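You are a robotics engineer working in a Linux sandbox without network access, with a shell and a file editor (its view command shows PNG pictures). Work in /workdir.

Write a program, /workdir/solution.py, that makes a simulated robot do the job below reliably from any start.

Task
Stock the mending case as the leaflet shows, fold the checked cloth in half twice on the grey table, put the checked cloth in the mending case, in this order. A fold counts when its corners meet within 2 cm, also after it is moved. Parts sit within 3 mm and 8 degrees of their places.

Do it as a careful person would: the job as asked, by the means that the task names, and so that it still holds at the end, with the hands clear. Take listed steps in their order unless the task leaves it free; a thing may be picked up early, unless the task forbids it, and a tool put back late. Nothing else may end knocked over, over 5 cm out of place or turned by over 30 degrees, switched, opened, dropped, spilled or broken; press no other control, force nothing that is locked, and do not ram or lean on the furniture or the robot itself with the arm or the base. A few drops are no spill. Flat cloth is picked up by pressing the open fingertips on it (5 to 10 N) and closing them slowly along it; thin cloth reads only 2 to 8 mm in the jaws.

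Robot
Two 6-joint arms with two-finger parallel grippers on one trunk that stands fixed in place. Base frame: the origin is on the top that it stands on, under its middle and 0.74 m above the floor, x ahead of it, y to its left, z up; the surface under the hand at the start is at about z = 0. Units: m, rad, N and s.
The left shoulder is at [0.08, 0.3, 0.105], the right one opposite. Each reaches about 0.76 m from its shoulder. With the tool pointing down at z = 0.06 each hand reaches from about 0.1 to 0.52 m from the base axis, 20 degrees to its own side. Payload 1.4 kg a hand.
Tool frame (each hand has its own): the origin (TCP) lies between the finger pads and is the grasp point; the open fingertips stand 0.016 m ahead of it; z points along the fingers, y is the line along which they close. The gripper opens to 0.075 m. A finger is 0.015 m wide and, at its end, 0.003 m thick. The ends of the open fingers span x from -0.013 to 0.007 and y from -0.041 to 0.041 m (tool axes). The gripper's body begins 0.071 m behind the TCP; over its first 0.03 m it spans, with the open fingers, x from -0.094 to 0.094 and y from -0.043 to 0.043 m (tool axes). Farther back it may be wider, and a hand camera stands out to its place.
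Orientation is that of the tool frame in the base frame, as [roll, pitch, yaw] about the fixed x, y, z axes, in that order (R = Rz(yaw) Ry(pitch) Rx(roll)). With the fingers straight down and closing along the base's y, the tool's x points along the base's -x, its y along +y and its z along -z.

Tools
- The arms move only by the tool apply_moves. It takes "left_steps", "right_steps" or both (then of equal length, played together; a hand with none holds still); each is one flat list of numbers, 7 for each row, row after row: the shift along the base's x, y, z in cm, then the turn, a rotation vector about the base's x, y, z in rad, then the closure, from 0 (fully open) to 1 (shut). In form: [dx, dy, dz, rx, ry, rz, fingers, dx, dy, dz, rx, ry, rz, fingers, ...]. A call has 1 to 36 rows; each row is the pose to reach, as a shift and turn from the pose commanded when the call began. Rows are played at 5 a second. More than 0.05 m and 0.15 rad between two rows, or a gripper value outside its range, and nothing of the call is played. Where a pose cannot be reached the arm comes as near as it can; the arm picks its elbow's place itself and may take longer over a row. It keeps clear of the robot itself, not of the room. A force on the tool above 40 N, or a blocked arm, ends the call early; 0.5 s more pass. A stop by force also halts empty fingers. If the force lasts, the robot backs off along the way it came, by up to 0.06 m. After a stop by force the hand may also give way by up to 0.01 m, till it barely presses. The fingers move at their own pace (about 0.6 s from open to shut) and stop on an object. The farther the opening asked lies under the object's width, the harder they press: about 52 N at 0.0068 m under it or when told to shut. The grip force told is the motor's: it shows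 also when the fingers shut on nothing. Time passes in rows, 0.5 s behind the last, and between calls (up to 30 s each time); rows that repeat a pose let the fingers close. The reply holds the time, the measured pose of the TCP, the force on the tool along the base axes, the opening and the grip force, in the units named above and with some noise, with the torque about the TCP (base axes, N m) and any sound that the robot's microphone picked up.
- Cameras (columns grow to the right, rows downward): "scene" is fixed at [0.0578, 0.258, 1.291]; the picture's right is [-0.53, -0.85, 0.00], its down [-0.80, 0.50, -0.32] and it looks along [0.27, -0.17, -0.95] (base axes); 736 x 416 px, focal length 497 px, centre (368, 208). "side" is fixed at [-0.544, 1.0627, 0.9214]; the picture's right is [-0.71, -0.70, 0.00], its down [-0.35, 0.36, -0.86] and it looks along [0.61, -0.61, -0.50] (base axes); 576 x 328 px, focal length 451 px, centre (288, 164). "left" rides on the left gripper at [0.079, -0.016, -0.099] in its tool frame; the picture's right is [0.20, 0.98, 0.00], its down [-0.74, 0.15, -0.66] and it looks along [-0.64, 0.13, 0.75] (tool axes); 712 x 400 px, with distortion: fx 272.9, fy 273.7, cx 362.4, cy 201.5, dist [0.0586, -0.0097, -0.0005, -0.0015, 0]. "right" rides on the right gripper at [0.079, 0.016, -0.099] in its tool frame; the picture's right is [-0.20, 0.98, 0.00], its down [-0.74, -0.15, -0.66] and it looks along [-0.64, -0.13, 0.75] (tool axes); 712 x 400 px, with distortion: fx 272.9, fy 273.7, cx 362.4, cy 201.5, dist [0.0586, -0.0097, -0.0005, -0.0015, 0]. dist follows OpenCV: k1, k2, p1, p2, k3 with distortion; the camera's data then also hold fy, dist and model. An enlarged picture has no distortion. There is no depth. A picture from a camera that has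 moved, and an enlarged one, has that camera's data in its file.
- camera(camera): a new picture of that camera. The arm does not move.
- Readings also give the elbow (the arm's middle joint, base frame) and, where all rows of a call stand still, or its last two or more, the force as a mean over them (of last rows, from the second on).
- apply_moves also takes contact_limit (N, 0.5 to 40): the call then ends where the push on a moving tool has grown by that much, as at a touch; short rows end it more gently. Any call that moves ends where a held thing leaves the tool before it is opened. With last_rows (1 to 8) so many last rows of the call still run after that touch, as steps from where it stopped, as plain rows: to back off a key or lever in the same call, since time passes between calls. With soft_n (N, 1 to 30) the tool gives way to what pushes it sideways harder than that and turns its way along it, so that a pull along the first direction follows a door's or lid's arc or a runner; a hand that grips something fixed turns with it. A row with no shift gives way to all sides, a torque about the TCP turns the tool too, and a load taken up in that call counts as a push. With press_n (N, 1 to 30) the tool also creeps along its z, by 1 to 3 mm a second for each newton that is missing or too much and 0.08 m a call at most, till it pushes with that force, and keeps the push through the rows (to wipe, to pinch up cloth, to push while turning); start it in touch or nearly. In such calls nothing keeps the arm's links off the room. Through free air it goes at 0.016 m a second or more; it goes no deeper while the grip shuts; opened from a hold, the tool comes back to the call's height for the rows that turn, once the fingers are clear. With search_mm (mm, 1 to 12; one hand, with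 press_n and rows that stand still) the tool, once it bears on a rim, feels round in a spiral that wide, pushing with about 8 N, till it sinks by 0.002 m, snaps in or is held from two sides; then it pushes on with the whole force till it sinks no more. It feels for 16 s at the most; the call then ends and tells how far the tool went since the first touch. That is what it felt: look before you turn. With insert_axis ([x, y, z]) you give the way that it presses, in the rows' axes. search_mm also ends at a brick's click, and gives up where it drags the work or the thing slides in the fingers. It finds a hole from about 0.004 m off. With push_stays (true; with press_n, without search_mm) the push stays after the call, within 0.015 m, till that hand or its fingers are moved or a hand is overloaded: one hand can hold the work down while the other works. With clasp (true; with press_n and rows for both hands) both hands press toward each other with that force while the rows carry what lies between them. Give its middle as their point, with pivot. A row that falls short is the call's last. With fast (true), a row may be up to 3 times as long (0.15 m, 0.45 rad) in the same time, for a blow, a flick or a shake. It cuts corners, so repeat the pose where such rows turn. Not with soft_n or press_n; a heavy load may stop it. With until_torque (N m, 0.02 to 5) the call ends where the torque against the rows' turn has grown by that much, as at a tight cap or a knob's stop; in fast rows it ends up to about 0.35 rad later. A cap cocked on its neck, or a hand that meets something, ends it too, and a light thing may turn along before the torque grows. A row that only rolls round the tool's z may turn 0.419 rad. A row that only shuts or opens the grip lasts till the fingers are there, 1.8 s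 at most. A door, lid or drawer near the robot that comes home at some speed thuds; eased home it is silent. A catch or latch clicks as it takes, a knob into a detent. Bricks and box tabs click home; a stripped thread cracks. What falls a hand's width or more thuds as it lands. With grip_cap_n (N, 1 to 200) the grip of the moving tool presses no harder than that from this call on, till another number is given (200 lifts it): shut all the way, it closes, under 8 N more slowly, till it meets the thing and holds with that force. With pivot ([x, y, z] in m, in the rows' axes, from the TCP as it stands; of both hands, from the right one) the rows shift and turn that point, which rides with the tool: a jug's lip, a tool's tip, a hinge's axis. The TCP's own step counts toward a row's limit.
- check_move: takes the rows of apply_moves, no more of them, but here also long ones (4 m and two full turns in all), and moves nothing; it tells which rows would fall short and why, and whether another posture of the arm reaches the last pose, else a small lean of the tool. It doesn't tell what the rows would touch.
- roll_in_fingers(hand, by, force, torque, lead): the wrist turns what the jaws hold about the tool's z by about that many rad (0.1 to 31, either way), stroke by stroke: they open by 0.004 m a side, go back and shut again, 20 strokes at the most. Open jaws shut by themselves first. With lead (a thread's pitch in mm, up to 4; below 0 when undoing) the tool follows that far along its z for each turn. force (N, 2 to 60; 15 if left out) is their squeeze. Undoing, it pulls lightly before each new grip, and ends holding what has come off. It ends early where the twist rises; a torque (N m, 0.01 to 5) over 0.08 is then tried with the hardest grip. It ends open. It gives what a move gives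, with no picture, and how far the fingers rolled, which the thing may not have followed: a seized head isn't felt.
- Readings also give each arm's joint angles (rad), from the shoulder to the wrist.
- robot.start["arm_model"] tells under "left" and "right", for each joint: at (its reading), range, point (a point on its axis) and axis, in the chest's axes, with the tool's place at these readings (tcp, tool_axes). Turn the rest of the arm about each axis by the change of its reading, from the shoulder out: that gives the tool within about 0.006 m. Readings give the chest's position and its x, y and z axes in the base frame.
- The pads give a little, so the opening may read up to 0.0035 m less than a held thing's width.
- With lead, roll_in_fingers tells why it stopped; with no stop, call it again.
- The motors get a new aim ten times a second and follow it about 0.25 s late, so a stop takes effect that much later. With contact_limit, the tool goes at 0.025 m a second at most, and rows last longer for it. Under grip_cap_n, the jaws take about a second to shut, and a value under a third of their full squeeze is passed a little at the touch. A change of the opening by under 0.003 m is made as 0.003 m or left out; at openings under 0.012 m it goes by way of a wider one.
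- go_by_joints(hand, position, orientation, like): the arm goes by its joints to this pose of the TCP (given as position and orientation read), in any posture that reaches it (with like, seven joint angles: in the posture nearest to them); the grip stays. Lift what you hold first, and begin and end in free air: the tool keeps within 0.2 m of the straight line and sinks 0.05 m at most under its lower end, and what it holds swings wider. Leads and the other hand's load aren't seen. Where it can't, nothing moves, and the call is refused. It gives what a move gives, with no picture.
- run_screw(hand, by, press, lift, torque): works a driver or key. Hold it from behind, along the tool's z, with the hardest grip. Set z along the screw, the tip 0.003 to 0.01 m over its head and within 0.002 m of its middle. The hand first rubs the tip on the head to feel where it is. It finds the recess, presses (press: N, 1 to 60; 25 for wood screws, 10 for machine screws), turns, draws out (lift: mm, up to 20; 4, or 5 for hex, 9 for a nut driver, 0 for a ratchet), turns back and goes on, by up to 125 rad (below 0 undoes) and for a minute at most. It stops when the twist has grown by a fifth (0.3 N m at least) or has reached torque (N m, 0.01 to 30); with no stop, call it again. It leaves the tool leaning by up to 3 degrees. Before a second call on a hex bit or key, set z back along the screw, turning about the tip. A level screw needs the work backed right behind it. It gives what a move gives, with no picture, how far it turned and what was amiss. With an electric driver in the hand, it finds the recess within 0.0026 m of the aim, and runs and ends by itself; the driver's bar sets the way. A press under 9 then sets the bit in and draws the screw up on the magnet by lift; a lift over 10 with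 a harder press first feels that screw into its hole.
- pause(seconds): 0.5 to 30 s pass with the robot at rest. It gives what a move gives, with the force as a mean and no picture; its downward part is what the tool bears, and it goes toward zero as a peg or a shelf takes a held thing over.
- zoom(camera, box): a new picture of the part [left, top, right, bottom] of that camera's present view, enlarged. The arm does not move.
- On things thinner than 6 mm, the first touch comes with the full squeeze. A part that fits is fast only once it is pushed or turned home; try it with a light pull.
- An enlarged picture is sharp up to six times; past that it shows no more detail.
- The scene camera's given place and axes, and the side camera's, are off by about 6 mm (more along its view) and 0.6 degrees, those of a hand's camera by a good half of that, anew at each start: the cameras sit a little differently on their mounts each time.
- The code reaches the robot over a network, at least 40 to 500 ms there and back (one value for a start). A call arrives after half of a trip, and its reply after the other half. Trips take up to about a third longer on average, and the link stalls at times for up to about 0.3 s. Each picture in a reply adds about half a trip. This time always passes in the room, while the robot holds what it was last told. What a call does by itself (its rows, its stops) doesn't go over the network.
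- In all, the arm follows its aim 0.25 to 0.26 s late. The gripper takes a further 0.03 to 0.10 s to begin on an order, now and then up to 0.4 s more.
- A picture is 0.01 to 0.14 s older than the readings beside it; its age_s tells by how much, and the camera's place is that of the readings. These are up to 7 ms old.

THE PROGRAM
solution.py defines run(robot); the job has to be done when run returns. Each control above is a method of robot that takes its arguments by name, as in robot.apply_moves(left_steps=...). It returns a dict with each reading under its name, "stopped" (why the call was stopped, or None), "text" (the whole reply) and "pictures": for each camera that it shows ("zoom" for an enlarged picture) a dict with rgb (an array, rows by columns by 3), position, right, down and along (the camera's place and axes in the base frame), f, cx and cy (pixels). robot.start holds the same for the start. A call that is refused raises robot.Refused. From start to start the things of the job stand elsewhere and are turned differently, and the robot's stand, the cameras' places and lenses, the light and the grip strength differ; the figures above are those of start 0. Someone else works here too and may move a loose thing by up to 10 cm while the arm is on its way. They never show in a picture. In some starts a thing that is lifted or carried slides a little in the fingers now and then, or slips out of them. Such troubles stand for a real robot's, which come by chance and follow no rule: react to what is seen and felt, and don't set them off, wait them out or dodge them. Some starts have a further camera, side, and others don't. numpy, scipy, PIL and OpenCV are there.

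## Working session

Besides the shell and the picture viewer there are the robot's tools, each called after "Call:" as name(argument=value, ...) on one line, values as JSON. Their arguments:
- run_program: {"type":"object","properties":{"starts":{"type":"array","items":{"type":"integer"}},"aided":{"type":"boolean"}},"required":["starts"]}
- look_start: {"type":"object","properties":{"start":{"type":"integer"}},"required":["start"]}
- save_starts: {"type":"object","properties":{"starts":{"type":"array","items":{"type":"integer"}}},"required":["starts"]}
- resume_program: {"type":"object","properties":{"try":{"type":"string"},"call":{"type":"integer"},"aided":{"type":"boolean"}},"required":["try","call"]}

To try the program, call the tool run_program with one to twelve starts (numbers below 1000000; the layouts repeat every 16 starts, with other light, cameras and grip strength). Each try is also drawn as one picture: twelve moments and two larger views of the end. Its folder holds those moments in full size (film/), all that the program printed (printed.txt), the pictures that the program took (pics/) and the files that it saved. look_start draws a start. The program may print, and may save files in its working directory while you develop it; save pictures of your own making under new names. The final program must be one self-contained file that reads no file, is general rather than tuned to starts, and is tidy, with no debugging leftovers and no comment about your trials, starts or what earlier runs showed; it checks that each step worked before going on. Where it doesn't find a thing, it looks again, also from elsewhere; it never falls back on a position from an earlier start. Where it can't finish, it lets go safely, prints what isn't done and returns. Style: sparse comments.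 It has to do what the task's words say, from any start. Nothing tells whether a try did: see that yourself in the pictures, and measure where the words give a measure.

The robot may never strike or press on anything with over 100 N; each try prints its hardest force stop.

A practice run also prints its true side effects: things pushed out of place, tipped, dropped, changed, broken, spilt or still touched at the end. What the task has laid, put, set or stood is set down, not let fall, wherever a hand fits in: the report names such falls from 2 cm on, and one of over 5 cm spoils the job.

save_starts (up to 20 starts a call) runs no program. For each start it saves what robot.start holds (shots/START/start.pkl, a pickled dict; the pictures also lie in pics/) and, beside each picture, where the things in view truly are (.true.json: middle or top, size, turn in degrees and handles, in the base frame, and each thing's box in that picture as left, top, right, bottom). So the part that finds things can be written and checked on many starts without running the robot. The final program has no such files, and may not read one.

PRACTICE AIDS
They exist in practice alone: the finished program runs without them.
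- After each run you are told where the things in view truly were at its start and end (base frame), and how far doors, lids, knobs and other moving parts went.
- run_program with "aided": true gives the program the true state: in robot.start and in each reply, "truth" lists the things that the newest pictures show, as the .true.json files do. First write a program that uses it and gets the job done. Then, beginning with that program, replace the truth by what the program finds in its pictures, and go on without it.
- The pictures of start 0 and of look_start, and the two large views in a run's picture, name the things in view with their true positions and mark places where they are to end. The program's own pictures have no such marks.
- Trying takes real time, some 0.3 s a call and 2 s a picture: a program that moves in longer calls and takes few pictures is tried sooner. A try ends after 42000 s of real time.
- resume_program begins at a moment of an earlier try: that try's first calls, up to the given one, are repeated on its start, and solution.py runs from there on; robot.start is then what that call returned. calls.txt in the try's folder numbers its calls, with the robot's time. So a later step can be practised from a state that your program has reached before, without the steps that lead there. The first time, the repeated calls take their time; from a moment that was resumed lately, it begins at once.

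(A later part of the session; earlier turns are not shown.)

```bash
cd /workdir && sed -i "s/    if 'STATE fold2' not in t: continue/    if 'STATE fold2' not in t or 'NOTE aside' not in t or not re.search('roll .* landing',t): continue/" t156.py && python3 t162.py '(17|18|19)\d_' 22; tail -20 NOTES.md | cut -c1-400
```

```text
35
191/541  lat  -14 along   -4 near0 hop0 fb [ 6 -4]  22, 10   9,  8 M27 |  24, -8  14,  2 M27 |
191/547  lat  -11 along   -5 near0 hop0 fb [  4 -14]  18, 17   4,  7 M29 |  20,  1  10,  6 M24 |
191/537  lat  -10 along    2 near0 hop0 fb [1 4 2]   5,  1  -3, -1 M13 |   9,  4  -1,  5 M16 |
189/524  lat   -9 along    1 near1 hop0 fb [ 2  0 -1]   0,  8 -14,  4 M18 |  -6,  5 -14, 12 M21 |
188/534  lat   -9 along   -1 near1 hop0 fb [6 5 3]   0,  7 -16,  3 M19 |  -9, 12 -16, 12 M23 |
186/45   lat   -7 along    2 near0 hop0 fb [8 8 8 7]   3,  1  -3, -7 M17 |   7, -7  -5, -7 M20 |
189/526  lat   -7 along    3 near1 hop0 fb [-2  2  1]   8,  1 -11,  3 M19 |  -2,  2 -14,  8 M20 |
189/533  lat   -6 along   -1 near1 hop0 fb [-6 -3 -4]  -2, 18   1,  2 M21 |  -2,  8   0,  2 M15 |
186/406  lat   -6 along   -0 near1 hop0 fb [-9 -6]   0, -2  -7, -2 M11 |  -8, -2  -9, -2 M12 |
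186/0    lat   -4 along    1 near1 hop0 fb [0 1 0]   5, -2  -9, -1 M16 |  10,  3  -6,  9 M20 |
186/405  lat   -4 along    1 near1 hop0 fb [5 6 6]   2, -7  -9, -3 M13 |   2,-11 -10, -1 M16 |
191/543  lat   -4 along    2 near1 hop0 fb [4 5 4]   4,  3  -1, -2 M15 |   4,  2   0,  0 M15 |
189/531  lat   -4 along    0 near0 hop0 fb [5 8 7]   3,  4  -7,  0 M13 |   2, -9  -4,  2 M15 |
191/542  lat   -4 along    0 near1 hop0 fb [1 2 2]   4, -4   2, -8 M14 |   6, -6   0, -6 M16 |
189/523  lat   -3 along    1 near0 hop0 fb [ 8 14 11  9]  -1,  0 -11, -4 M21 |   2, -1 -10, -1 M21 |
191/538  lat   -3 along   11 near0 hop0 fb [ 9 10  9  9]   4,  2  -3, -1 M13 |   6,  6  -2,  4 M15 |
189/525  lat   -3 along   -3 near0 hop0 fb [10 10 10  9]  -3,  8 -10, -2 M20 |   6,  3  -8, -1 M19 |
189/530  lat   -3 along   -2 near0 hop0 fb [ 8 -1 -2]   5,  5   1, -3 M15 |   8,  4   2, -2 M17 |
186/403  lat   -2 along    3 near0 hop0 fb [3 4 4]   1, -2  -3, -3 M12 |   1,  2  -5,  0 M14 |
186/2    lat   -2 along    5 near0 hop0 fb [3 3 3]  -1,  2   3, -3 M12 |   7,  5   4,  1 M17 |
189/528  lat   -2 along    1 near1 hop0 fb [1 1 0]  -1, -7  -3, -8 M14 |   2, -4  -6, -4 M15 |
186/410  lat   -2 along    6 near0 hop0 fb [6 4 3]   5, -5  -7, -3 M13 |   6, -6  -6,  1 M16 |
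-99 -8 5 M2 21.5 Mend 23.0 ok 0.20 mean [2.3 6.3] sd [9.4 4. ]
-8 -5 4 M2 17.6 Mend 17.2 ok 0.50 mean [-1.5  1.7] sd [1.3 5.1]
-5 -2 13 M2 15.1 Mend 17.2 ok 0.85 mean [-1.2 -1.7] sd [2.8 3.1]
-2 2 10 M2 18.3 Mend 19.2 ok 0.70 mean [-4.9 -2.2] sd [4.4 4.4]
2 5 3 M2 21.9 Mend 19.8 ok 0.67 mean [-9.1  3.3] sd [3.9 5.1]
```

```bash
cd /workdir && sed -n '/^def runviews/,$p' devlib.py | head -30; sed -n '/^def cloth_evidence/,/^def \|^class /p' src/7_cloth.py
```

```text
def runviews(run):
    """views of a run: list of dicts with .view loaded lazily"""
    d=glob.glob(f'/workdir/runs/{run}')[0]; out=[]
    with open(d+'/views.pkl','rb') as f:
        while True:
            try: out.append(pickle.load(f))
            except EOFError: break
    fs=sorted(glob.glob(d+'/pics/*_zoom.png'),key=lambda f:int(f.split('/')[-1].split('_')[0]))
    if len(fs)!=len(out): print('pictures',len(fs),'views',len(out))
    for m,f in zip(out[::-1],fs[::-1]): m['file']=f
    return out
def load(m): return View(cv2.imread(m['file'])[...,::-1],m['focal'],m['centre'],m['frame'],m['cast'],m['screens'])
def state(f):
    import io
    class U(pickle.Unpickler):
        def persistent_load(self, name): return globals()[name]
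    return U(open('/workdir/runs/'+f,'rb')).load()
def keep(*a): pass
def note_call(*a): pass
def shot_rig(i):
    start=pickle.load(open(f'/workdir/shots/{i}/start.pkl','rb'))
    class R:
        class Refused(Exception): pass
        def camera(s,camera): return dict(pictures=start['pictures'])
        def zoom(s,camera,box): return dict(pictures=dict(zoom=start['pictures'][camera]))
        def check_move(s,**k): return dict(text='')
    r=R(); r.start=start; return Rig(r)
_T={}
def layout(i):
    if i%16 not in _T:
def cloth_evidence(views, points, doubt=.2, favour=1):
    """Above zero where the views show blue at the points, below zero where they show none. Near views count more."""
    points, evidence = points + 2 * LAYER * Z, np.zeros(points.shape[:-1])
    for view in views:
        pixels, weight = view.project(points), view.eye[2] / ((points - view.eye) ** 2).sum(-1)
        evidence += weight ** favour * (lookup(view.blueness, pixels) - doubt) * view.shows(pixels)
    return evidence


class Sheet:
```

```bash
cd /workdir && cat > t163.py <<'E'
from devlib import *
import re,os
def edge_turn(views, corner, along, across):
    steps, turns, reach = span(.04, .001), span(.4, .01), np.arange(.01, .125, .003)
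    ev = cloth_evidence(views, corner + grid(steps, reach) @ [along, across], .08).reshape(len(steps), -1)
    sums = ev[::-1].cumsum(0)[::-1]
    lines = grid(span(.004, .001), turns)
    rows = np.clip(np.round((lines @ [np.ones(len(reach)), reach] - steps[0]) / .001).astype(int), 0, len(steps) - 1)
    return lines[sums[rows, np.arange(len(reach))].sum(1).argmax(), 1]
if __name__=='__main__':
 from t156 import rows,M
 for r in rows:
    t=open(f'runs/{r[0]}/log.txt').read(); n0=int(re.findall(r'(\d+) \d+s +NOTE aside',t)[-1]); h=float(re.findall(r'NOTE aside \S+ (\S+)',t)[-1])
    V=[v for v in runviews(r[0]) if v['n']>n0 and v['camera']=='right' and 'track_lying_end' in v['who']]
    along=np.array([np.cos(h),np.sin(h),0]); across=np.cross(Z,along); out=[]
    c=np.array([[float(x) for x in w.split(',')] for w in re.findall(r'now low (.*) \|',t)[-1].split()])[1:3].mean(0)/1000*[1,1,0]
    for v in V:
        w=load(v); k=find_corner([w],c,along,across)
        if k is None: out.append(np.nan); continue
        c=k; out.append(-edge_turn([w],c,along,across))
    hs=float(re.findall(r'cloth sheet \[.*?\] (\S+)',t[:t.index('STATE fold2')])[-1])
    print('%-8s h %.2f end %+.2f'%(r[0].replace('_start','/'),h,hs-h),np.round(np.array(out)*100),'hop',r[2],'M',round(M(r[8])),round(M(r[9])))
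E
python3 t163.py '(189|191)_'
```

```text
189/522  h 0.11 end +0.18 [nan  6.  6.  9.] hop 0 M 16 18
189/523  h 0.05 end +0.19 [nan  9. 15. 15. 15.] hop 0 M 22 21
189/524  h 0.23 end +0.19 [-1.  2. 15. 18.] hop 0 M 18 22
189/525  h 0.06 end +0.23 [nan 14. 18. 23. 22.] hop 0 M 20 20
189/526  h 0.23 end +0.18 [-2.  2. 11. 17.] hop 0 M 19 20
189/527  h 0.24 end +0.13 [ 5.  6. 12. 11.] hop 0 M 14 17
189/528  h 0.23 end +0.09 [nan  2.  8.  8.] hop 0 M 14 16
189/530  h 0.00 end +0.19 [nan  6.  9. 11.] hop 0 M 15 17
189/531  h 0.03 end +0.26 [12. 13. 15. 24.] hop 0 M 13 16
189/532  h 0.05 end +0.12 [nan 11. 15. 15. 15.] hop 0 M 20 19
189/533  h 0.23 end +0.20 [ 3. 10. 17. 18.] hop 0 M 21 15
191/529  h 0.13 end +0.06 [nan  4.  3.  4.  4.] hop 1 M 20 17
191/536  h -0.00 end +0.05 [nan 10. 11. 10.] hop 1 M 25 23
191/537  h 0.05 end +0.24 [nan 11. 22. 22.] hop 0 M 13 17
191/538  h 0.03 end +0.22 [13. 14. 17. 19. 20.] hop 0 M 13 16
191/539  h 0.05 end +0.05 [-0. -0. -1. -1.] hop 0 M 19 16
191/540  h 0.21 end +0.01 [nan  2.  2.  3.  2.] hop 0 M 29 25
191/541  h 0.07 end +0.31 [17. 23. 38.] hop 0 M 27 28
191/542  h 0.24 end +0.08 [nan -1.  2.  7.] hop 0 M 14 16
191/543  h 0.20 end +0.09 [nan  3. 11. 11.] hop 0 M 15 16
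191/544  h 0.22 end +0.07 [nan  2.  5.  6.] hop 0 M 13 14
191/546  h 0.04 end +0.14 [nan  8.  9. 11.] hop 0 M 14 14
191/547  h 0.08 end +0.34 [14. 21. 35.] hop 0 M 29 25
```

```bash
cd /workdir && cat > t164.py <<'E'
"""top views: t164.py RUN/START ... (scene looks from ready2 on)"""
from devlib import *
import re
rows=[]
for run in sys.argv[1:]:
    name=run.replace('/','_start'); V=runviews(name); t=open(f'runs/{name}/log.txt').read()
    n0=int(re.findall(r'(\d+) \d+s +STATE ready2',t)[-1]); n1=int(re.findall(r'(\d+) \d+s +STATE fold2',t)[-1])
    S=[v for v in V if v['camera']=='scene']
    pre=[v for v in S if v['n']<=n0 and 'survey' in v['who']][-1]; tr=[v for v in S if n0<v['n']<=n1 and 'track_lying_end' in v['who']]; post=[v for v in S if v['n']<=n1 and 'survey' in v['who']][-1]
    f=state(f'{name}/state_ready2.pkl'); c=place(f.sheet.frame); ims=[]
    for v in (pre,tr[0],tr[1],tr[-1],post):
        w=load(v); P=c+np.array([.02,0,0])+grid(np.arange(.21,-.21,-.001),np.arange(.17,-.17,-.001),[.003]); px=w.project(P).reshape(420,-1,2).astype(np.float32)
        im=cv2.remap(bgr(w),px[...,0]-.5,px[...,1]-.5,cv2.INTER_LINEAR); cv2.putText(im,f"{run} {v['n']}",(5,16),0,.5,(0,255,255),1); ims.append(im)
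    rows.append(np.hstack(ims))
cv2.imwrite('v/a.png',np.vstack(rows))
E
python3 t164.py 191/547 191/541 191/538
```

```text
(no output)
```

View /workdir/v/a.png

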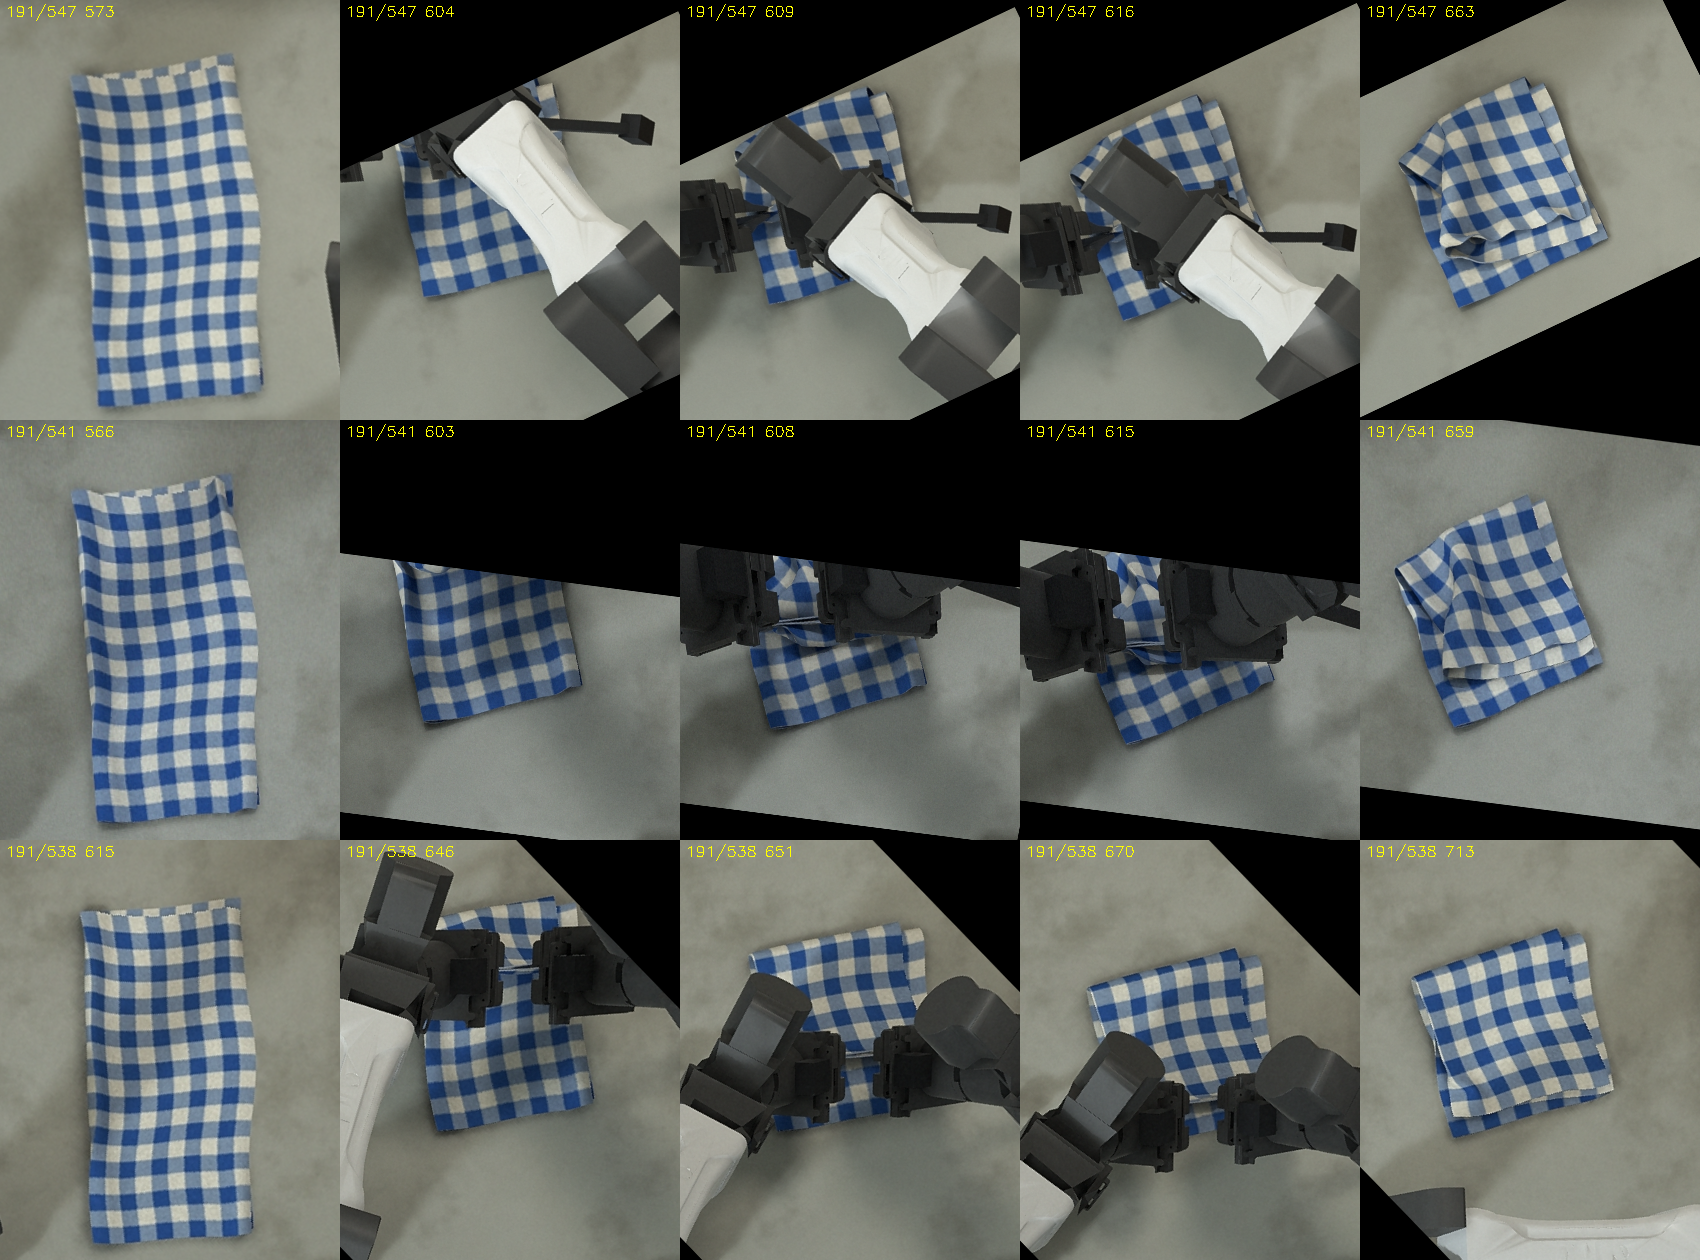

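```bash
cd /workdir && cat > t165.py <<'E'
"""t165.py REGEX [pre] : top views of the finished second fold"""
from devlib import *
import re,os
ims=[]
for name in sorted(os.listdir('runs')):
    if not re.match(sys.argv[1],name): continue
    t=open(f'runs/{name}/log.txt').read()
    if 'STATE fold2' not in t: continue
    tag='ready2' if sys.argv[2:] else 'fold2'
    V=runviews(name); n1=int(re.findall(rf'(\d+) \d+s +STATE {tag}',t)[-1])
    v=[v for v in V if v['camera']=='scene' and v['n']<=n1 and 'survey' in v['who']][-1]
    c=place(state(f'{name}/state_{tag}.pkl').sheet.frame); a=.19 if sys.argv[2:] else .125
    xs,ys=np.arange(a,-a,-.001),np.arange(.125,-.125,-.001)
    w=load(v); px=w.project(c+grid(xs,ys,[.006])).reshape(len(xs),-1,2).astype(np.float32)
    im=cv2.remap(bgr(w),px[...,0]-.5,px[...,1]-.5,cv2.INTER_LINEAR)
    m=re.findall(r'max (\d+)',t[:t.index('STATE fold2')])[-1],re.findall(r'max (\d+)',t)[-1]
    cv2.putText(im,f"{name.replace('_start','/')} M{m[0]}>{m[1]} as{float(re.findall(r'NOTE aside (.S+)'.replace('.S','[^ ]'),t)[-1]):.0f}",(3,14),0,.45,(0,255,255),1); ims.append(im)
n=6 if len(ims)<=12 else 8
while len(ims)%n: ims.append(ims[0]*0)
cv2.imwrite('v/a.png',np.vstack([np.hstack(ims[i:i+n]) for i in range(0,len(ims),n)]))
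E
python3 t165.py '(189|191)_'
```

```text
(no output)
```

View /workdir/v/a.png

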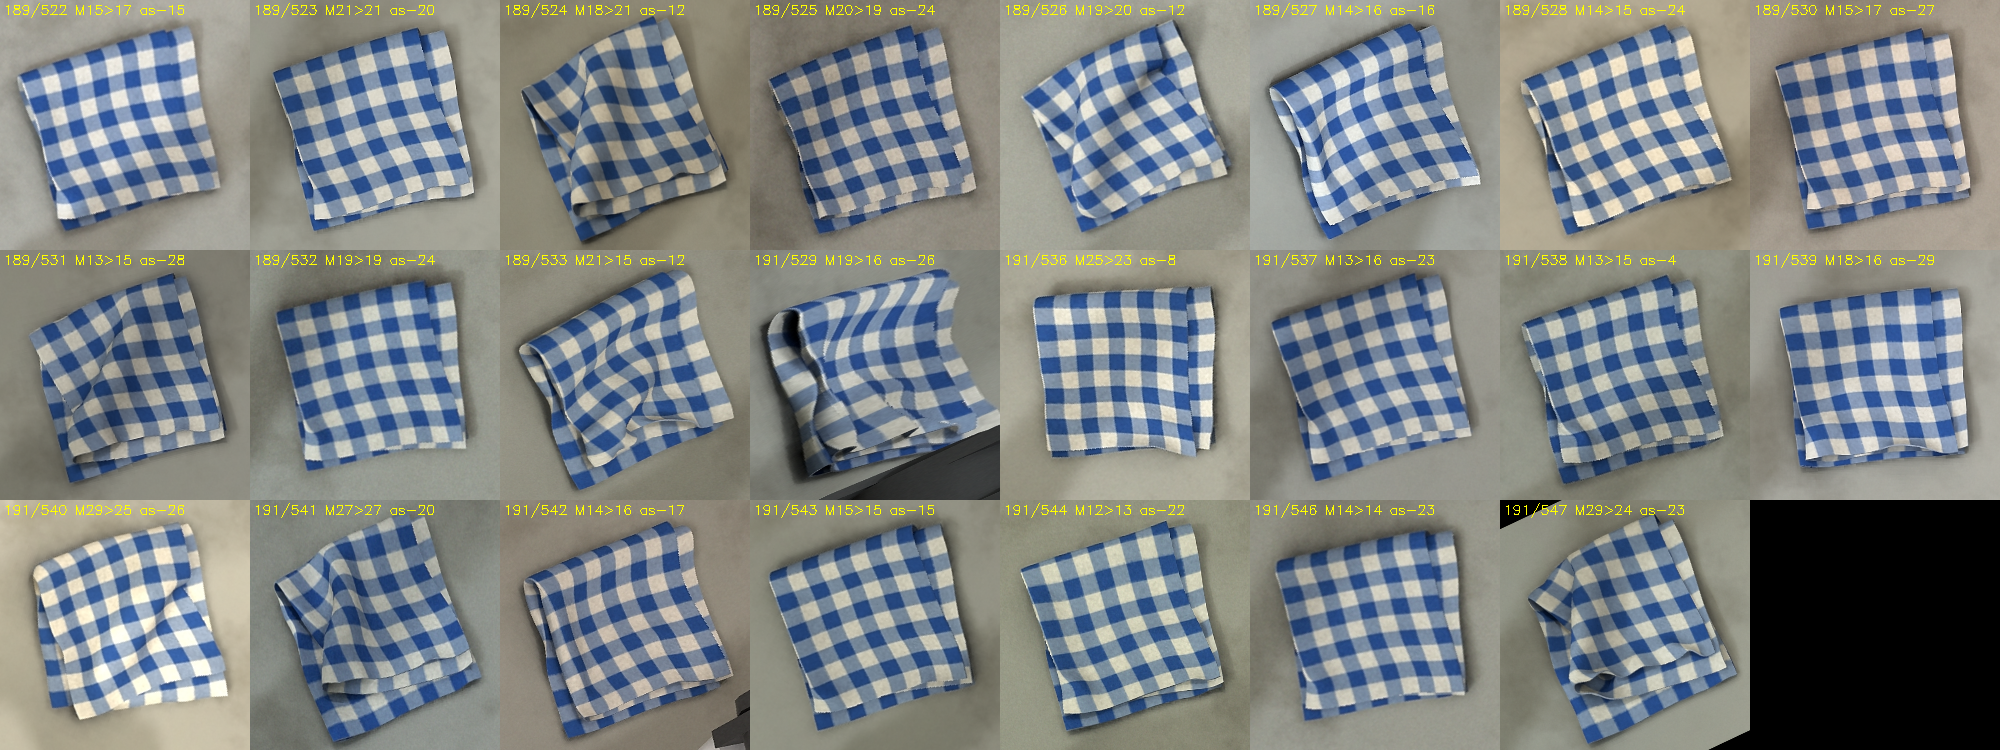

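```bash
cd /workdir && python3 vw.py "dev_look:l:-3 dev_look:l:-2 dev_look:l:-1 leave:l:0" 191/547 191/541 189/524 191/538 191/543 191/546
```

```text
(no output)
```

View /workdir/v/a.png

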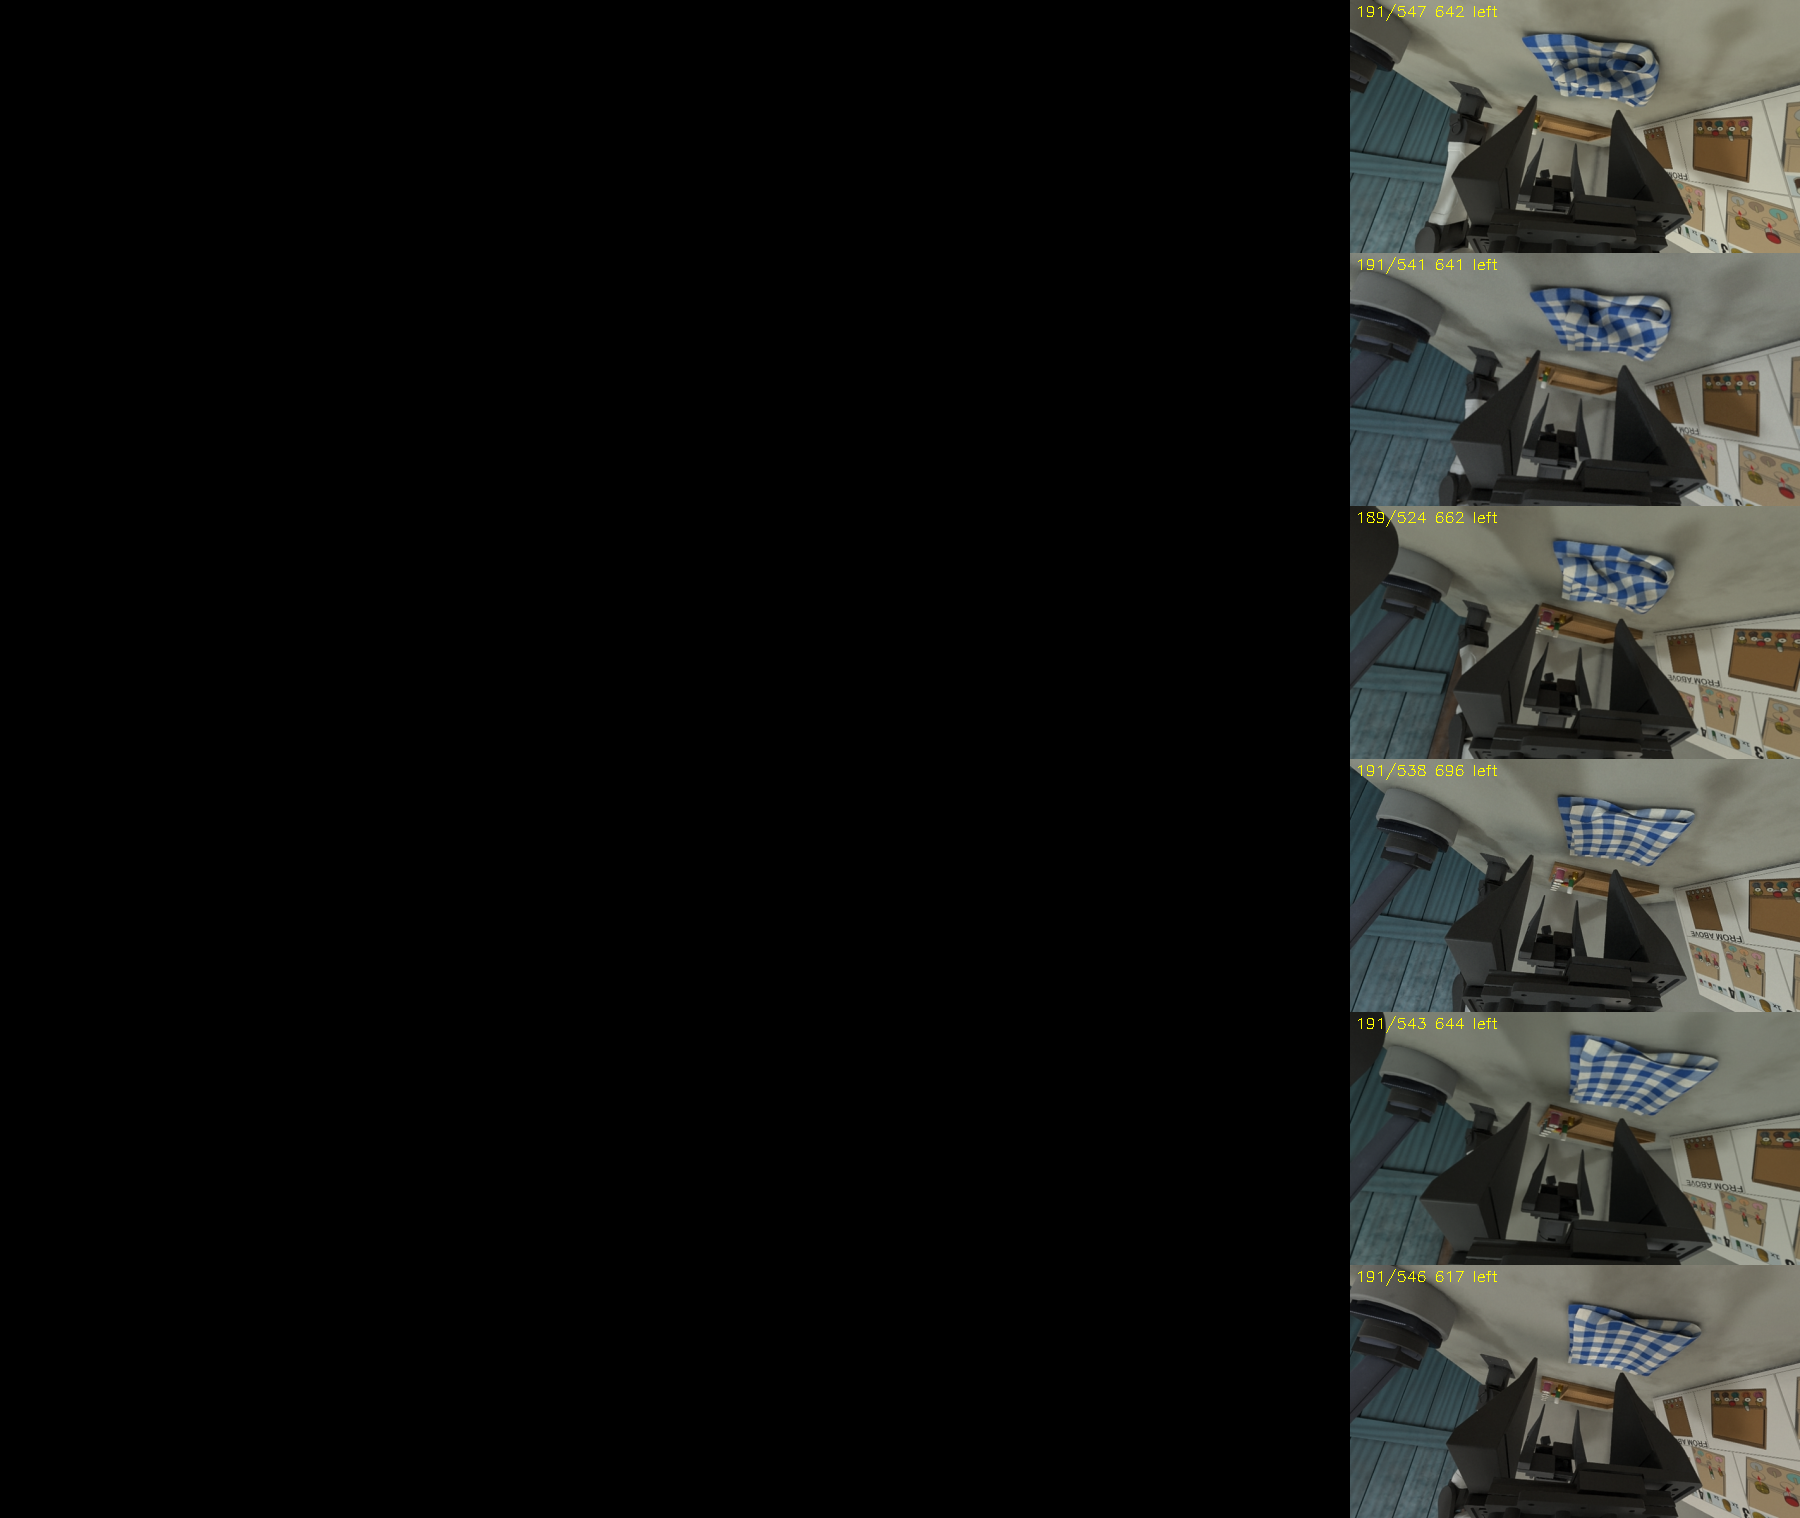

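```bash
cd /workdir && cat > t166.py <<'E'
import sys,re,numpy as np
from t156 import rows,M
out=[]
for r in rows:
    T=open(f'runs/{r[0]}/log.txt').read(); t=T[:T.index('STATE fold2')]; t=t[t.rindex('NOTE aside'):]
    h0=float(re.findall(r'NOTE aside \S+ (\S+)',t)[-1]); h=float(re.findall(r'cloth sheet \[.*?\] (\S+)',t)[-1])-.03
    c,s=np.cos(h),np.sin(h); Rm=np.array([[c,-s],[s,c]])
    P=lambda tag:[np.array([[float(x) for x in w.split(',')] for w in l.replace('|','').split()])[:,:2]@Rm for l in re.findall(rf'now {tag} (.*)',t)]
    rel=lambda p:p-p[1:3].mean(0)
    dn=rel(P('down')[0]); op=[rel(p) for p in P('open')]
    R=np.array(re.findall(r'roll (\S+) (\S+) landing (\S+)',t),float)
    out.append((h-h0,r[0],dn,op,R[:,2]-r[10],M(r[8]),M(r[9]),R[-1,2]))
f=lambda p:'%3d,%3d'%tuple(p.round())
for dh,n,dn,op,fb,m,m2,land in sorted(out,key=lambda o:o[0]):
    print('%-8s turn %2d tip-cmd %s held0 %s 3 %s |'%(n.replace('_start','/'),dh*100,f(dn[5]+[land,0]),f(dn[0]-dn[5]),f(dn[3]-dn[5])),*[f(o[0])+' '+f(o[3])+' |' for o in (op[0],op[-1])],'M %d %d'%(m,m2),fb.round().astype(int))
E
python3 t166.py '(186|188|189|191)_'
```

```text
186/9    turn -4 tip-cmd  -6, 35 held0   4,-16 3   2,-14 |  -2,  3 -17,  6 |  -3, -3 -18,  0 | M 24 25 [3 2 0 0]
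191/540  turn -2 tip-cmd  -1, 35 held0   4,-34 3   2,-34 |   2, -8 -18, -5 |   0,-13 -26,-11 | M 29 25 [ 13 -12  13  13]
186/401  turn -1 tip-cmd  -4, 35 held0   6,-15 3  12,-14 |   7,  0  -3,  1 |   5, -8  -7, -7 | M 19 30 [2 1 0]
191/539  turn  2 tip-cmd  -4, 33 held0   2,-29 3 -16,-36 |   3,  6  -2, -8 |  -6,  2  -1, -9 | M 18 16 [-4 -5 -5]
191/536  turn  2 tip-cmd  -7, 36 held0  -3,-19 3   2,-30 |  -6, 15  -8,  2 | -16, 17  -9,  0 | M 25 23 [ -5   1 -12]
191/529  turn  3 tip-cmd  -2, 33 held0  -3,-23 3   6,-31 |   7,  9   0, -3 |   4,  3  -1, -6 | M 19 16 [ 5 -8 -1  1]
188/535  turn  3 tip-cmd   2, 32 held0  -2,-10 3  -2,-26 |   0, 11 -14,  6 |  -7,  7 -15,  5 | M 21 19 [-5 -5 -6 -7]
186/0    turn  4 tip-cmd   0, 37 held0  10,-22 3  10, -9 |  12,  5   1, 14 |   5, -2  -9, -1 | M 16 20 [0 1 0]
191/544  turn  4 tip-cmd   3, 34 held0  -3, -7 3 -11,-21 |   9, 10  -3,  2 |   2,  0  -5, -1 | M 12 13 [-3  0  0]
191/542  turn  4 tip-cmd  -3, 28 held0  -4,-19 3  -8,-29 |   4, -1   1, -7 |   3, -5   1, -8 | M 14 16 [1 2 2]
186/405  turn  5 tip-cmd   5, 34 held0  -2,-18 3  -8,-23 |   5,  1  -9, -1 |   1, -7  -9, -3 | M 13 16 [5 6 6]
189/528  turn  5 tip-cmd  -3, 35 held0  -4,-21 3  -8,-31 |   3,  2  -4, -6 |  -2, -7  -4, -8 | M 14 15 [1 1 0]
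191/543  turn  5 tip-cmd  -3, 30 held0  -1,-20 3  -4,-31 |   6,  5  -1, -2 |   4,  3  -1, -2 | M 15 15 [4 5 4]
186/6    turn  5 tip-cmd   0, 30 held0  -4, -6 3 -10,-22 |   3,  8  -3, -3 |  -3, -4  -4, -7 | M 13 12 [-3 -1 -3]
186/403  turn  8 tip-cmd   0, 37 held0  -5,-23 3  -9,-32 |   5,  3  -3,  1 |   1, -2  -3, -3 | M 12 14 [3 4 4]
186/410  turn  8 tip-cmd  -1, 32 held0   4,-13 3  -8,-17 |   7, -1  -7,  0 |   5, -6  -7, -2 | M 13 16 [6 4 3]
186/2    turn  8 tip-cmd   7, 40 held0  -6,-13 3 -14,-32 |   6, 11   3, -1 |  -1,  2   3, -3 | M 12 17 [3 3 3]
189/532  turn  9 tip-cmd  -3, 38 held0   0,-16 3  -9,-32 |   2, 12 -10,  5 |  -4,  3 -12,  1 | M 19 19 [9 8 8 7]
189/527  turn 10 tip-cmd  -2, 33 held0  -6,-19 3 -10,-24 |   3,  8  -8,  4 |   2,  2  -8,  3 | M 14 16 [5 5 5]
188/534  turn 10 tip-cmd   0, 28 held0  -4,-18 3  -7,-26 |   4, 11 -11, 10 |   0,  7 -15,  5 | M 19 23 [6 5 3]
191/546  turn 11 tip-cmd   1, 38 held0  -5,-15 3 -11,-29 |   5,  5  -3,  6 |  -1, -1  -5, -1 | M 14 14 [7 5 5]
186/406  turn 11 tip-cmd   4, 28 held0  -3, -5 3  -8,-15 |  12, 16  -3,  6 |  -1, -2  -7, -2 | M 11 12 [-9 -6]
189/522  turn 14 tip-cmd   3, 37 held0   9,-17 3  -4,-26 |  11, 11  -6,  7 |  -6,  7  -8,  2 | M 15 17 [1 0 0]
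189/526  turn 15 tip-cmd   6, 32 held0  -5,-12 3 -10,-22 |  10,  8  -9,  6 |   8,  0 -11,  4 | M 19 20 [-2  2  1]
189/530  turn 15 tip-cmd  -3, 32 held0  -4,-11 3  -8,-24 |  13,  7   2,  0 |   6,  4   1, -3 | M 15 17 [ 8 -1 -2]
189/524  turn 15 tip-cmd   5, 32 held0  -8,-17 3 -13,-18 |   9,  9 -12,  8 |   1,  8 -14,  6 | M 18 21 [ 2  0 -1]
189/523  turn 16 tip-cmd  -1, 34 held0  -4,-11 3 -10,-24 |   4,  6 -12,  0 |  -1,  0 -12, -2 | M 21 21 [ 8 14 11  9]
189/533  turn 17 tip-cmd   6, 28 held0  -6,-17 3 -12,-26 |   9, 16   2,  1 |   1, 18   1,  2 | M 21 15 [-6 -3 -4]
191/538  turn 19 tip-cmd   2, 33 held0   3,-18 3 -11,-29 |   9,  7  -2,  1 |   4,  2  -3, -1 | M 13 15 [ 9 10  9  9]
189/525  turn 19 tip-cmd  -3, 35 held0  -1,-24 3  -9,-32 |   3, 11 -11,  2 |  -1,  9 -10,  0 | M 20 19 [10 10 10  9]
191/537  turn 20 tip-cmd   6, 33 held0  -5, -9 3 -12,-24 |   7,  5  -3,  2 |   5,  0  -3,  0 | M 13 16 [1 4 2]
189/531  turn 23 tip-cmd  10, 32 held0  -6,-20 3  -9,-29 |  11, 11  -4,  5 |   4,  4  -6,  1 | M 13 15 [5 8 7]
191/541  turn 28 tip-cmd  14, 28 held0  -7,-11 3 -11,-26 |  28,  7  13,  9 |  24,  4  10,  5 | M 27 27 [ 6 -4]
191/547  turn 31 tip-cmd   9, 30 held0 -10,-17 3 -17,-24 |  23, 12   6,  6 |  23, 10   5,  5 | M 29 24 [  4 -14]
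186/45   turn 43 tip-cmd   2, 25 held0  -7,-17 3 -14,-20 |   5,  2  -7,  0 |   3, -1  -6, -4 | M 17 20 [8 8 8 7]
```

```bash
cd /workdir && cat x/var.py x/c20.py x/full.py; sed -n '/^def dev_look/,$p' src/dev_hooks.py | cut -c1-200; grep -c "corner right None" runs/191_*/log.txt | tr '\n' ' '; cat src/8_run.py
```

```text
VAR={n:dict(look=1,stow=1) for n in range(600)}

def run(robot):
  try:
    n,rig=ready(robot); T.update(VAR.get(n,{})); dev('VAR',VAR.get(n))
    T.update(now=1,room=1); virtual_parts(rig); f=Folder(rig)
    [setattr(SecondFold,k,v) for k,v in T.items() if k.isupper()]; [setattr(FirstFold,k[2:],v) for k,v in T.items() if k[:2]=='f_']
    f.persist(f.fold_twice)
    if 'fake' in T:
        room=rig.room; motion=f.tray@planar(np.array(T['fake']))@inverse(f.tray)
        for p in room.parts: p.foot=apply(motion,p.foot)
        dev('FAKE',place(room.case)); room.case=motion@room.case
        old=Folder.watch_case; count=[0]
        def watch(s):
            count[0]+=1
            if count[0]>=T['when']: old(s)
        Folder.watch_case=watch
    T.get("stow") and f.persist(f.stow); dev('END',place(rig.room.case))
  except Exception as e: dev('CRASH',repr(e),[(x.name,x.lineno) for x in traceback.extract_tb(e.__traceback__)])
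T.update(now=1)
def dev_look(arms):
    if T.get('look'): [arm.look() for arm in arms]
def dev_drop(st):
    arm = st.arm; name = arm.held.name
    if name not in T.get('drop', {}): return
    share = T['drop'].pop(name); x, y, top, bottom = SEATS[name]
    def follow(tools, *a, **k):
        del arm.follow; arm.follow(tools[:max(1, int(share * len(tools)))])
    arm.follow = follow
    try: arm.go_to_any(shifted(st.standing_poses(st.seat(name))[0], (top - bottom + .016) * Z))
    except Trouble: arm.__dict__.pop('follow', 0)
    if T.get('tilt'):
        for lean in (.7, .5, .3):
            t = shifted(arm.goal @ pose(0 * Z, rot(-lean * Y)), .005 * Z)
            if arm.clearance([t], held=arm.held)[0] > .003: arm.glide(t); break
    arm.follow([arm.goal] * 4, [arm.held.shape.width + .02] * 4); arm.opening = 0
    dev('DROP', arm.held.moved(arm.tool)); arm.opening = arm.gap; raise Trouble('dropped')
Arm.halted = False
def dev_step(fold):
    fold.rig.look(fold.corners[fold.rig.right] + grid([-.06, .19], [-.05, .2], [0])); [arm.look() for arm in fold.arms]
def dev_top(rig, outline, corner, score, margins):
    C = true_corners(rig); f = lambda v: ','.join('%d' % round(x * 1000) for x in v)
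    if C is None: return dev('G s%.2f' % score, 'm', f(margins))
    R = (C - C[1:3].mean(0)) @ outline[:3, :3]
    dev('G', f'0:{f(R[0])} 3:{f(R[3])}', 'M%.0f' % (norm(C[:, None] - C).max() * 1000), 's%.2f' % score, 'e' + f(((corner - C[0]) @ outline[:3, :3])[:2]), 'm' + f(margins))
runs/191_start529/log.txt:0 runs/191_start536/log.txt:0 runs/191_start537/log.txt:0 runs/191_start538/log.txt:0 runs/191_start539/log.txt:0 runs/191_start540/log.txt:0 runs/191_start541/log.txt:0 runs/191_start542/log.txt:0 runs/191_start543/log.txt:0 runs/191_start544/log.txt:0 runs/191_start546/log.txt:0 runs/191_start547/log.txt:0 

# ----------------------------------------------------------------- the job

def run(robot):
    rig = Rig(robot)
    ahead, faults = ['stock the case', 'fold the cloth twice', 'put the cloth in the case'], []
    try:
        learn_room(rig)
        faults += Stocker(rig).stock_all()
        ahead.pop(0)
        folder = Folder(rig)
        save_state(folder, rig, 'stocked')  #D
        for step in (folder.fold_twice, folder.stow):
            folder.persist(step)
            ahead.pop(0)
        if folder.sheet.folds(.025, .85) != 2:
            faults.append('the corners of the folded cloth may not meet within 2 cm')
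    except SETBACKS as trouble:
        faults.append(f'{", ".join(ahead)} ({trouble})')
    dev('END', faults)  #D
    print('Not done: ' + '; '.join(faults) if faults else 'Done.')
```

```bash
cd /workdir && cat > e.py <<'E'
from ed import *
f='7_cloth.py'
sub(f,'''def stripe_phase(view, spot, along):''','''def edge_normal(views, corner, along, across):
    """The true direction into the cloth from the edge that runs across from the corner."""
    steps, reach = span(.04, .001), np.arange(.01, .125, .003)
    evidence = cloth_evidence(views, corner + grid(steps, reach) @ [along, across], .08).reshape(len(steps), -1)
    lines = grid(span(.004, .001), span(.25, .01))
    rows = np.round((lines @ [np.ones(len(reach)), reach] - steps[0]) / .001).astype(int)
    beyond = evidence[::-1].cumsum(0)[::-1][rows, np.arange(len(reach))].sum(1)
    return unit(along - lines[(beyond - abs(lines[:, 1])).argmax(), 1] * across)


def stripe_phase(view, spot, along):''')
sub(f,'''    def see_corners(self, arms, toward, reach=.03):
        overview = self.rig.look(np.vstack([corner + grid([-.1, .1], [-.1, .1], [0]) for corner in self.corners.values()]))
        for arm in arms:
            corner = find_corner([arm.look(), overview], self.corners[arm], toward * self.onward, self.inward(arm), reach)
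''','''    def overview(self):
        return self.rig.look(np.vstack([corner + grid([-.1, .1], [-.1, .1], [0]) for corner in self.corners.values()]))

    def see_corners(self, arms, toward, reach=.03):
        overview = self.overview()
        for arm in arms:
            corner = find_corner([arm.look(), overview], self.corners[arm], toward * self.onward, self.inward(arm), reach)
''')
between(f,'    def track_lying_end(','    def shortfall(','''    def track_lying_end(self, reach=.03, chase=False):
        """Follow the lying end, which the pull drags along and turns. It would turn on if the left hand chased it."""
        left, right = self.arms
        views = [self.overview(), right.look()]
        corner = find_corner(views, self.corners[right], -self.onward, self.inward(right), reach)
        dev_corner(right, corner)  #D
        if corner is not None:
            across = self.corners[left] - self.corners[right]
            self.onward = -edge_normal(views, corner, -self.onward, self.inward(right))
            self.corners = {left: corner + (norm(across) * self.inward(right) if chase else across), right: corner}
            dev('NOTE heading', heading(-self.onward))  #D

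''')
sub(f,'''        self.track_lying_end(.05)
''','''        self.track_lying_end(.05, chase=True)
''')
E
python3 e.py; grep -n "def track_lying_end" -A16 src/7_cloth.py | cut -c1-120 | tail -5
cat > t163.py <<'E'
from devlib import *
import re,os
from t156 import rows,M
for r in rows:
    t=open(f'runs/{r[0]}/log.txt').read(); n0=int(re.findall(r'(\d+) \d+s +NOTE aside',t)[-1]); h=float(re.findall(r'NOTE aside \S+ (\S+)',t)[-1])
    V=[v for v in runviews(r[0]) if v['n']>n0 and 'track_lying_end' in v['who']]
    along=np.array([np.cos(h),np.sin(h),0]); out=[]
    c=np.array([[float(x) for x in w.split(',')] for w in re.findall(r'now low (.*) \|',t)[-1].split()])[1:3].mean(0)/1000*[1,1,0]
    for a,b in zip(V[::2],V[1::2]):
        w=[load(a),load(b)]; k=find_corner(w,c,along,np.cross(Z,along))
        if k is None: out.append(np.nan); continue
        c=k; along=edge_normal(w,c,along,np.cross(Z,along)); out.append(heading(along)-h)
    hs=float(re.findall(r'cloth sheet \[.*?\] (\S+)',t[:t.index('STATE fold2')])[-1])
    print('%-8s end %+.2f'%(r[0].replace('_start','/'),hs-h),np.round(np.array(out)*100))
E
python3 t163.py '(189|191)_'
```

```text
370-    def shortfall(self, sign):
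371-        """How much less cloth than usual lies beyond the right fingers, as the stripes behind them tell."""
372-        right = self.rig.right
373-        spot = flat(tip(right.tool)) - .055 * self.onward - .008 * self.inward(right) + .016 * Z
374-        expected = 6 * (2.5 * LAYER - right.gap)
189/522  end +0.18 [4. 7. 6. 9.]
189/523  end +0.19 [12.  8. 16. 15. 14.]
189/524  end +0.19 [-1.  2. 15. 20.]
189/525  end +0.23 [15. 14. 17. 23. 22.]
189/526  end +0.18 [-2.  1. 10. 19.]
189/527  end +0.13 [ 5.  7. 12. 11.]
189/528  end +0.09 [3. 2. 7. 6.]
189/530  end +0.19 [10.  6.  9. 11.]
189/531  end +0.26 [11. 13. 15. 23.]
189/532  end +0.12 [12. 12. 15. 17. 16.]
189/533  end +0.20 [ 3. 10. 17. 19.]
191/529  end +0.06 [9. 4. 4. 4. 2.]
191/536  end +0.05 [17. 10. 11.  9.]
191/537  end +0.24 [11. 10. 21. 23.]
191/538  end +0.22 [12. 14. 17. 19. 18.]
191/539  end +0.05 [-1.  1. -0. -1.]
191/540  end +0.01 [nan  2.  2.  4.  3.]
191/541  end +0.31 [17. 24. 40.]
191/542  end +0.08 [nan -1.  3.  8.]
191/543  end +0.09 [-1.  2. 12. 11.]
191/544  end +0.07 [3. 2. 5. 7.]
191/546  end +0.14 [ 9.  8. 10. 12.]
191/547  end +0.34 [14. 21. 36.]
```

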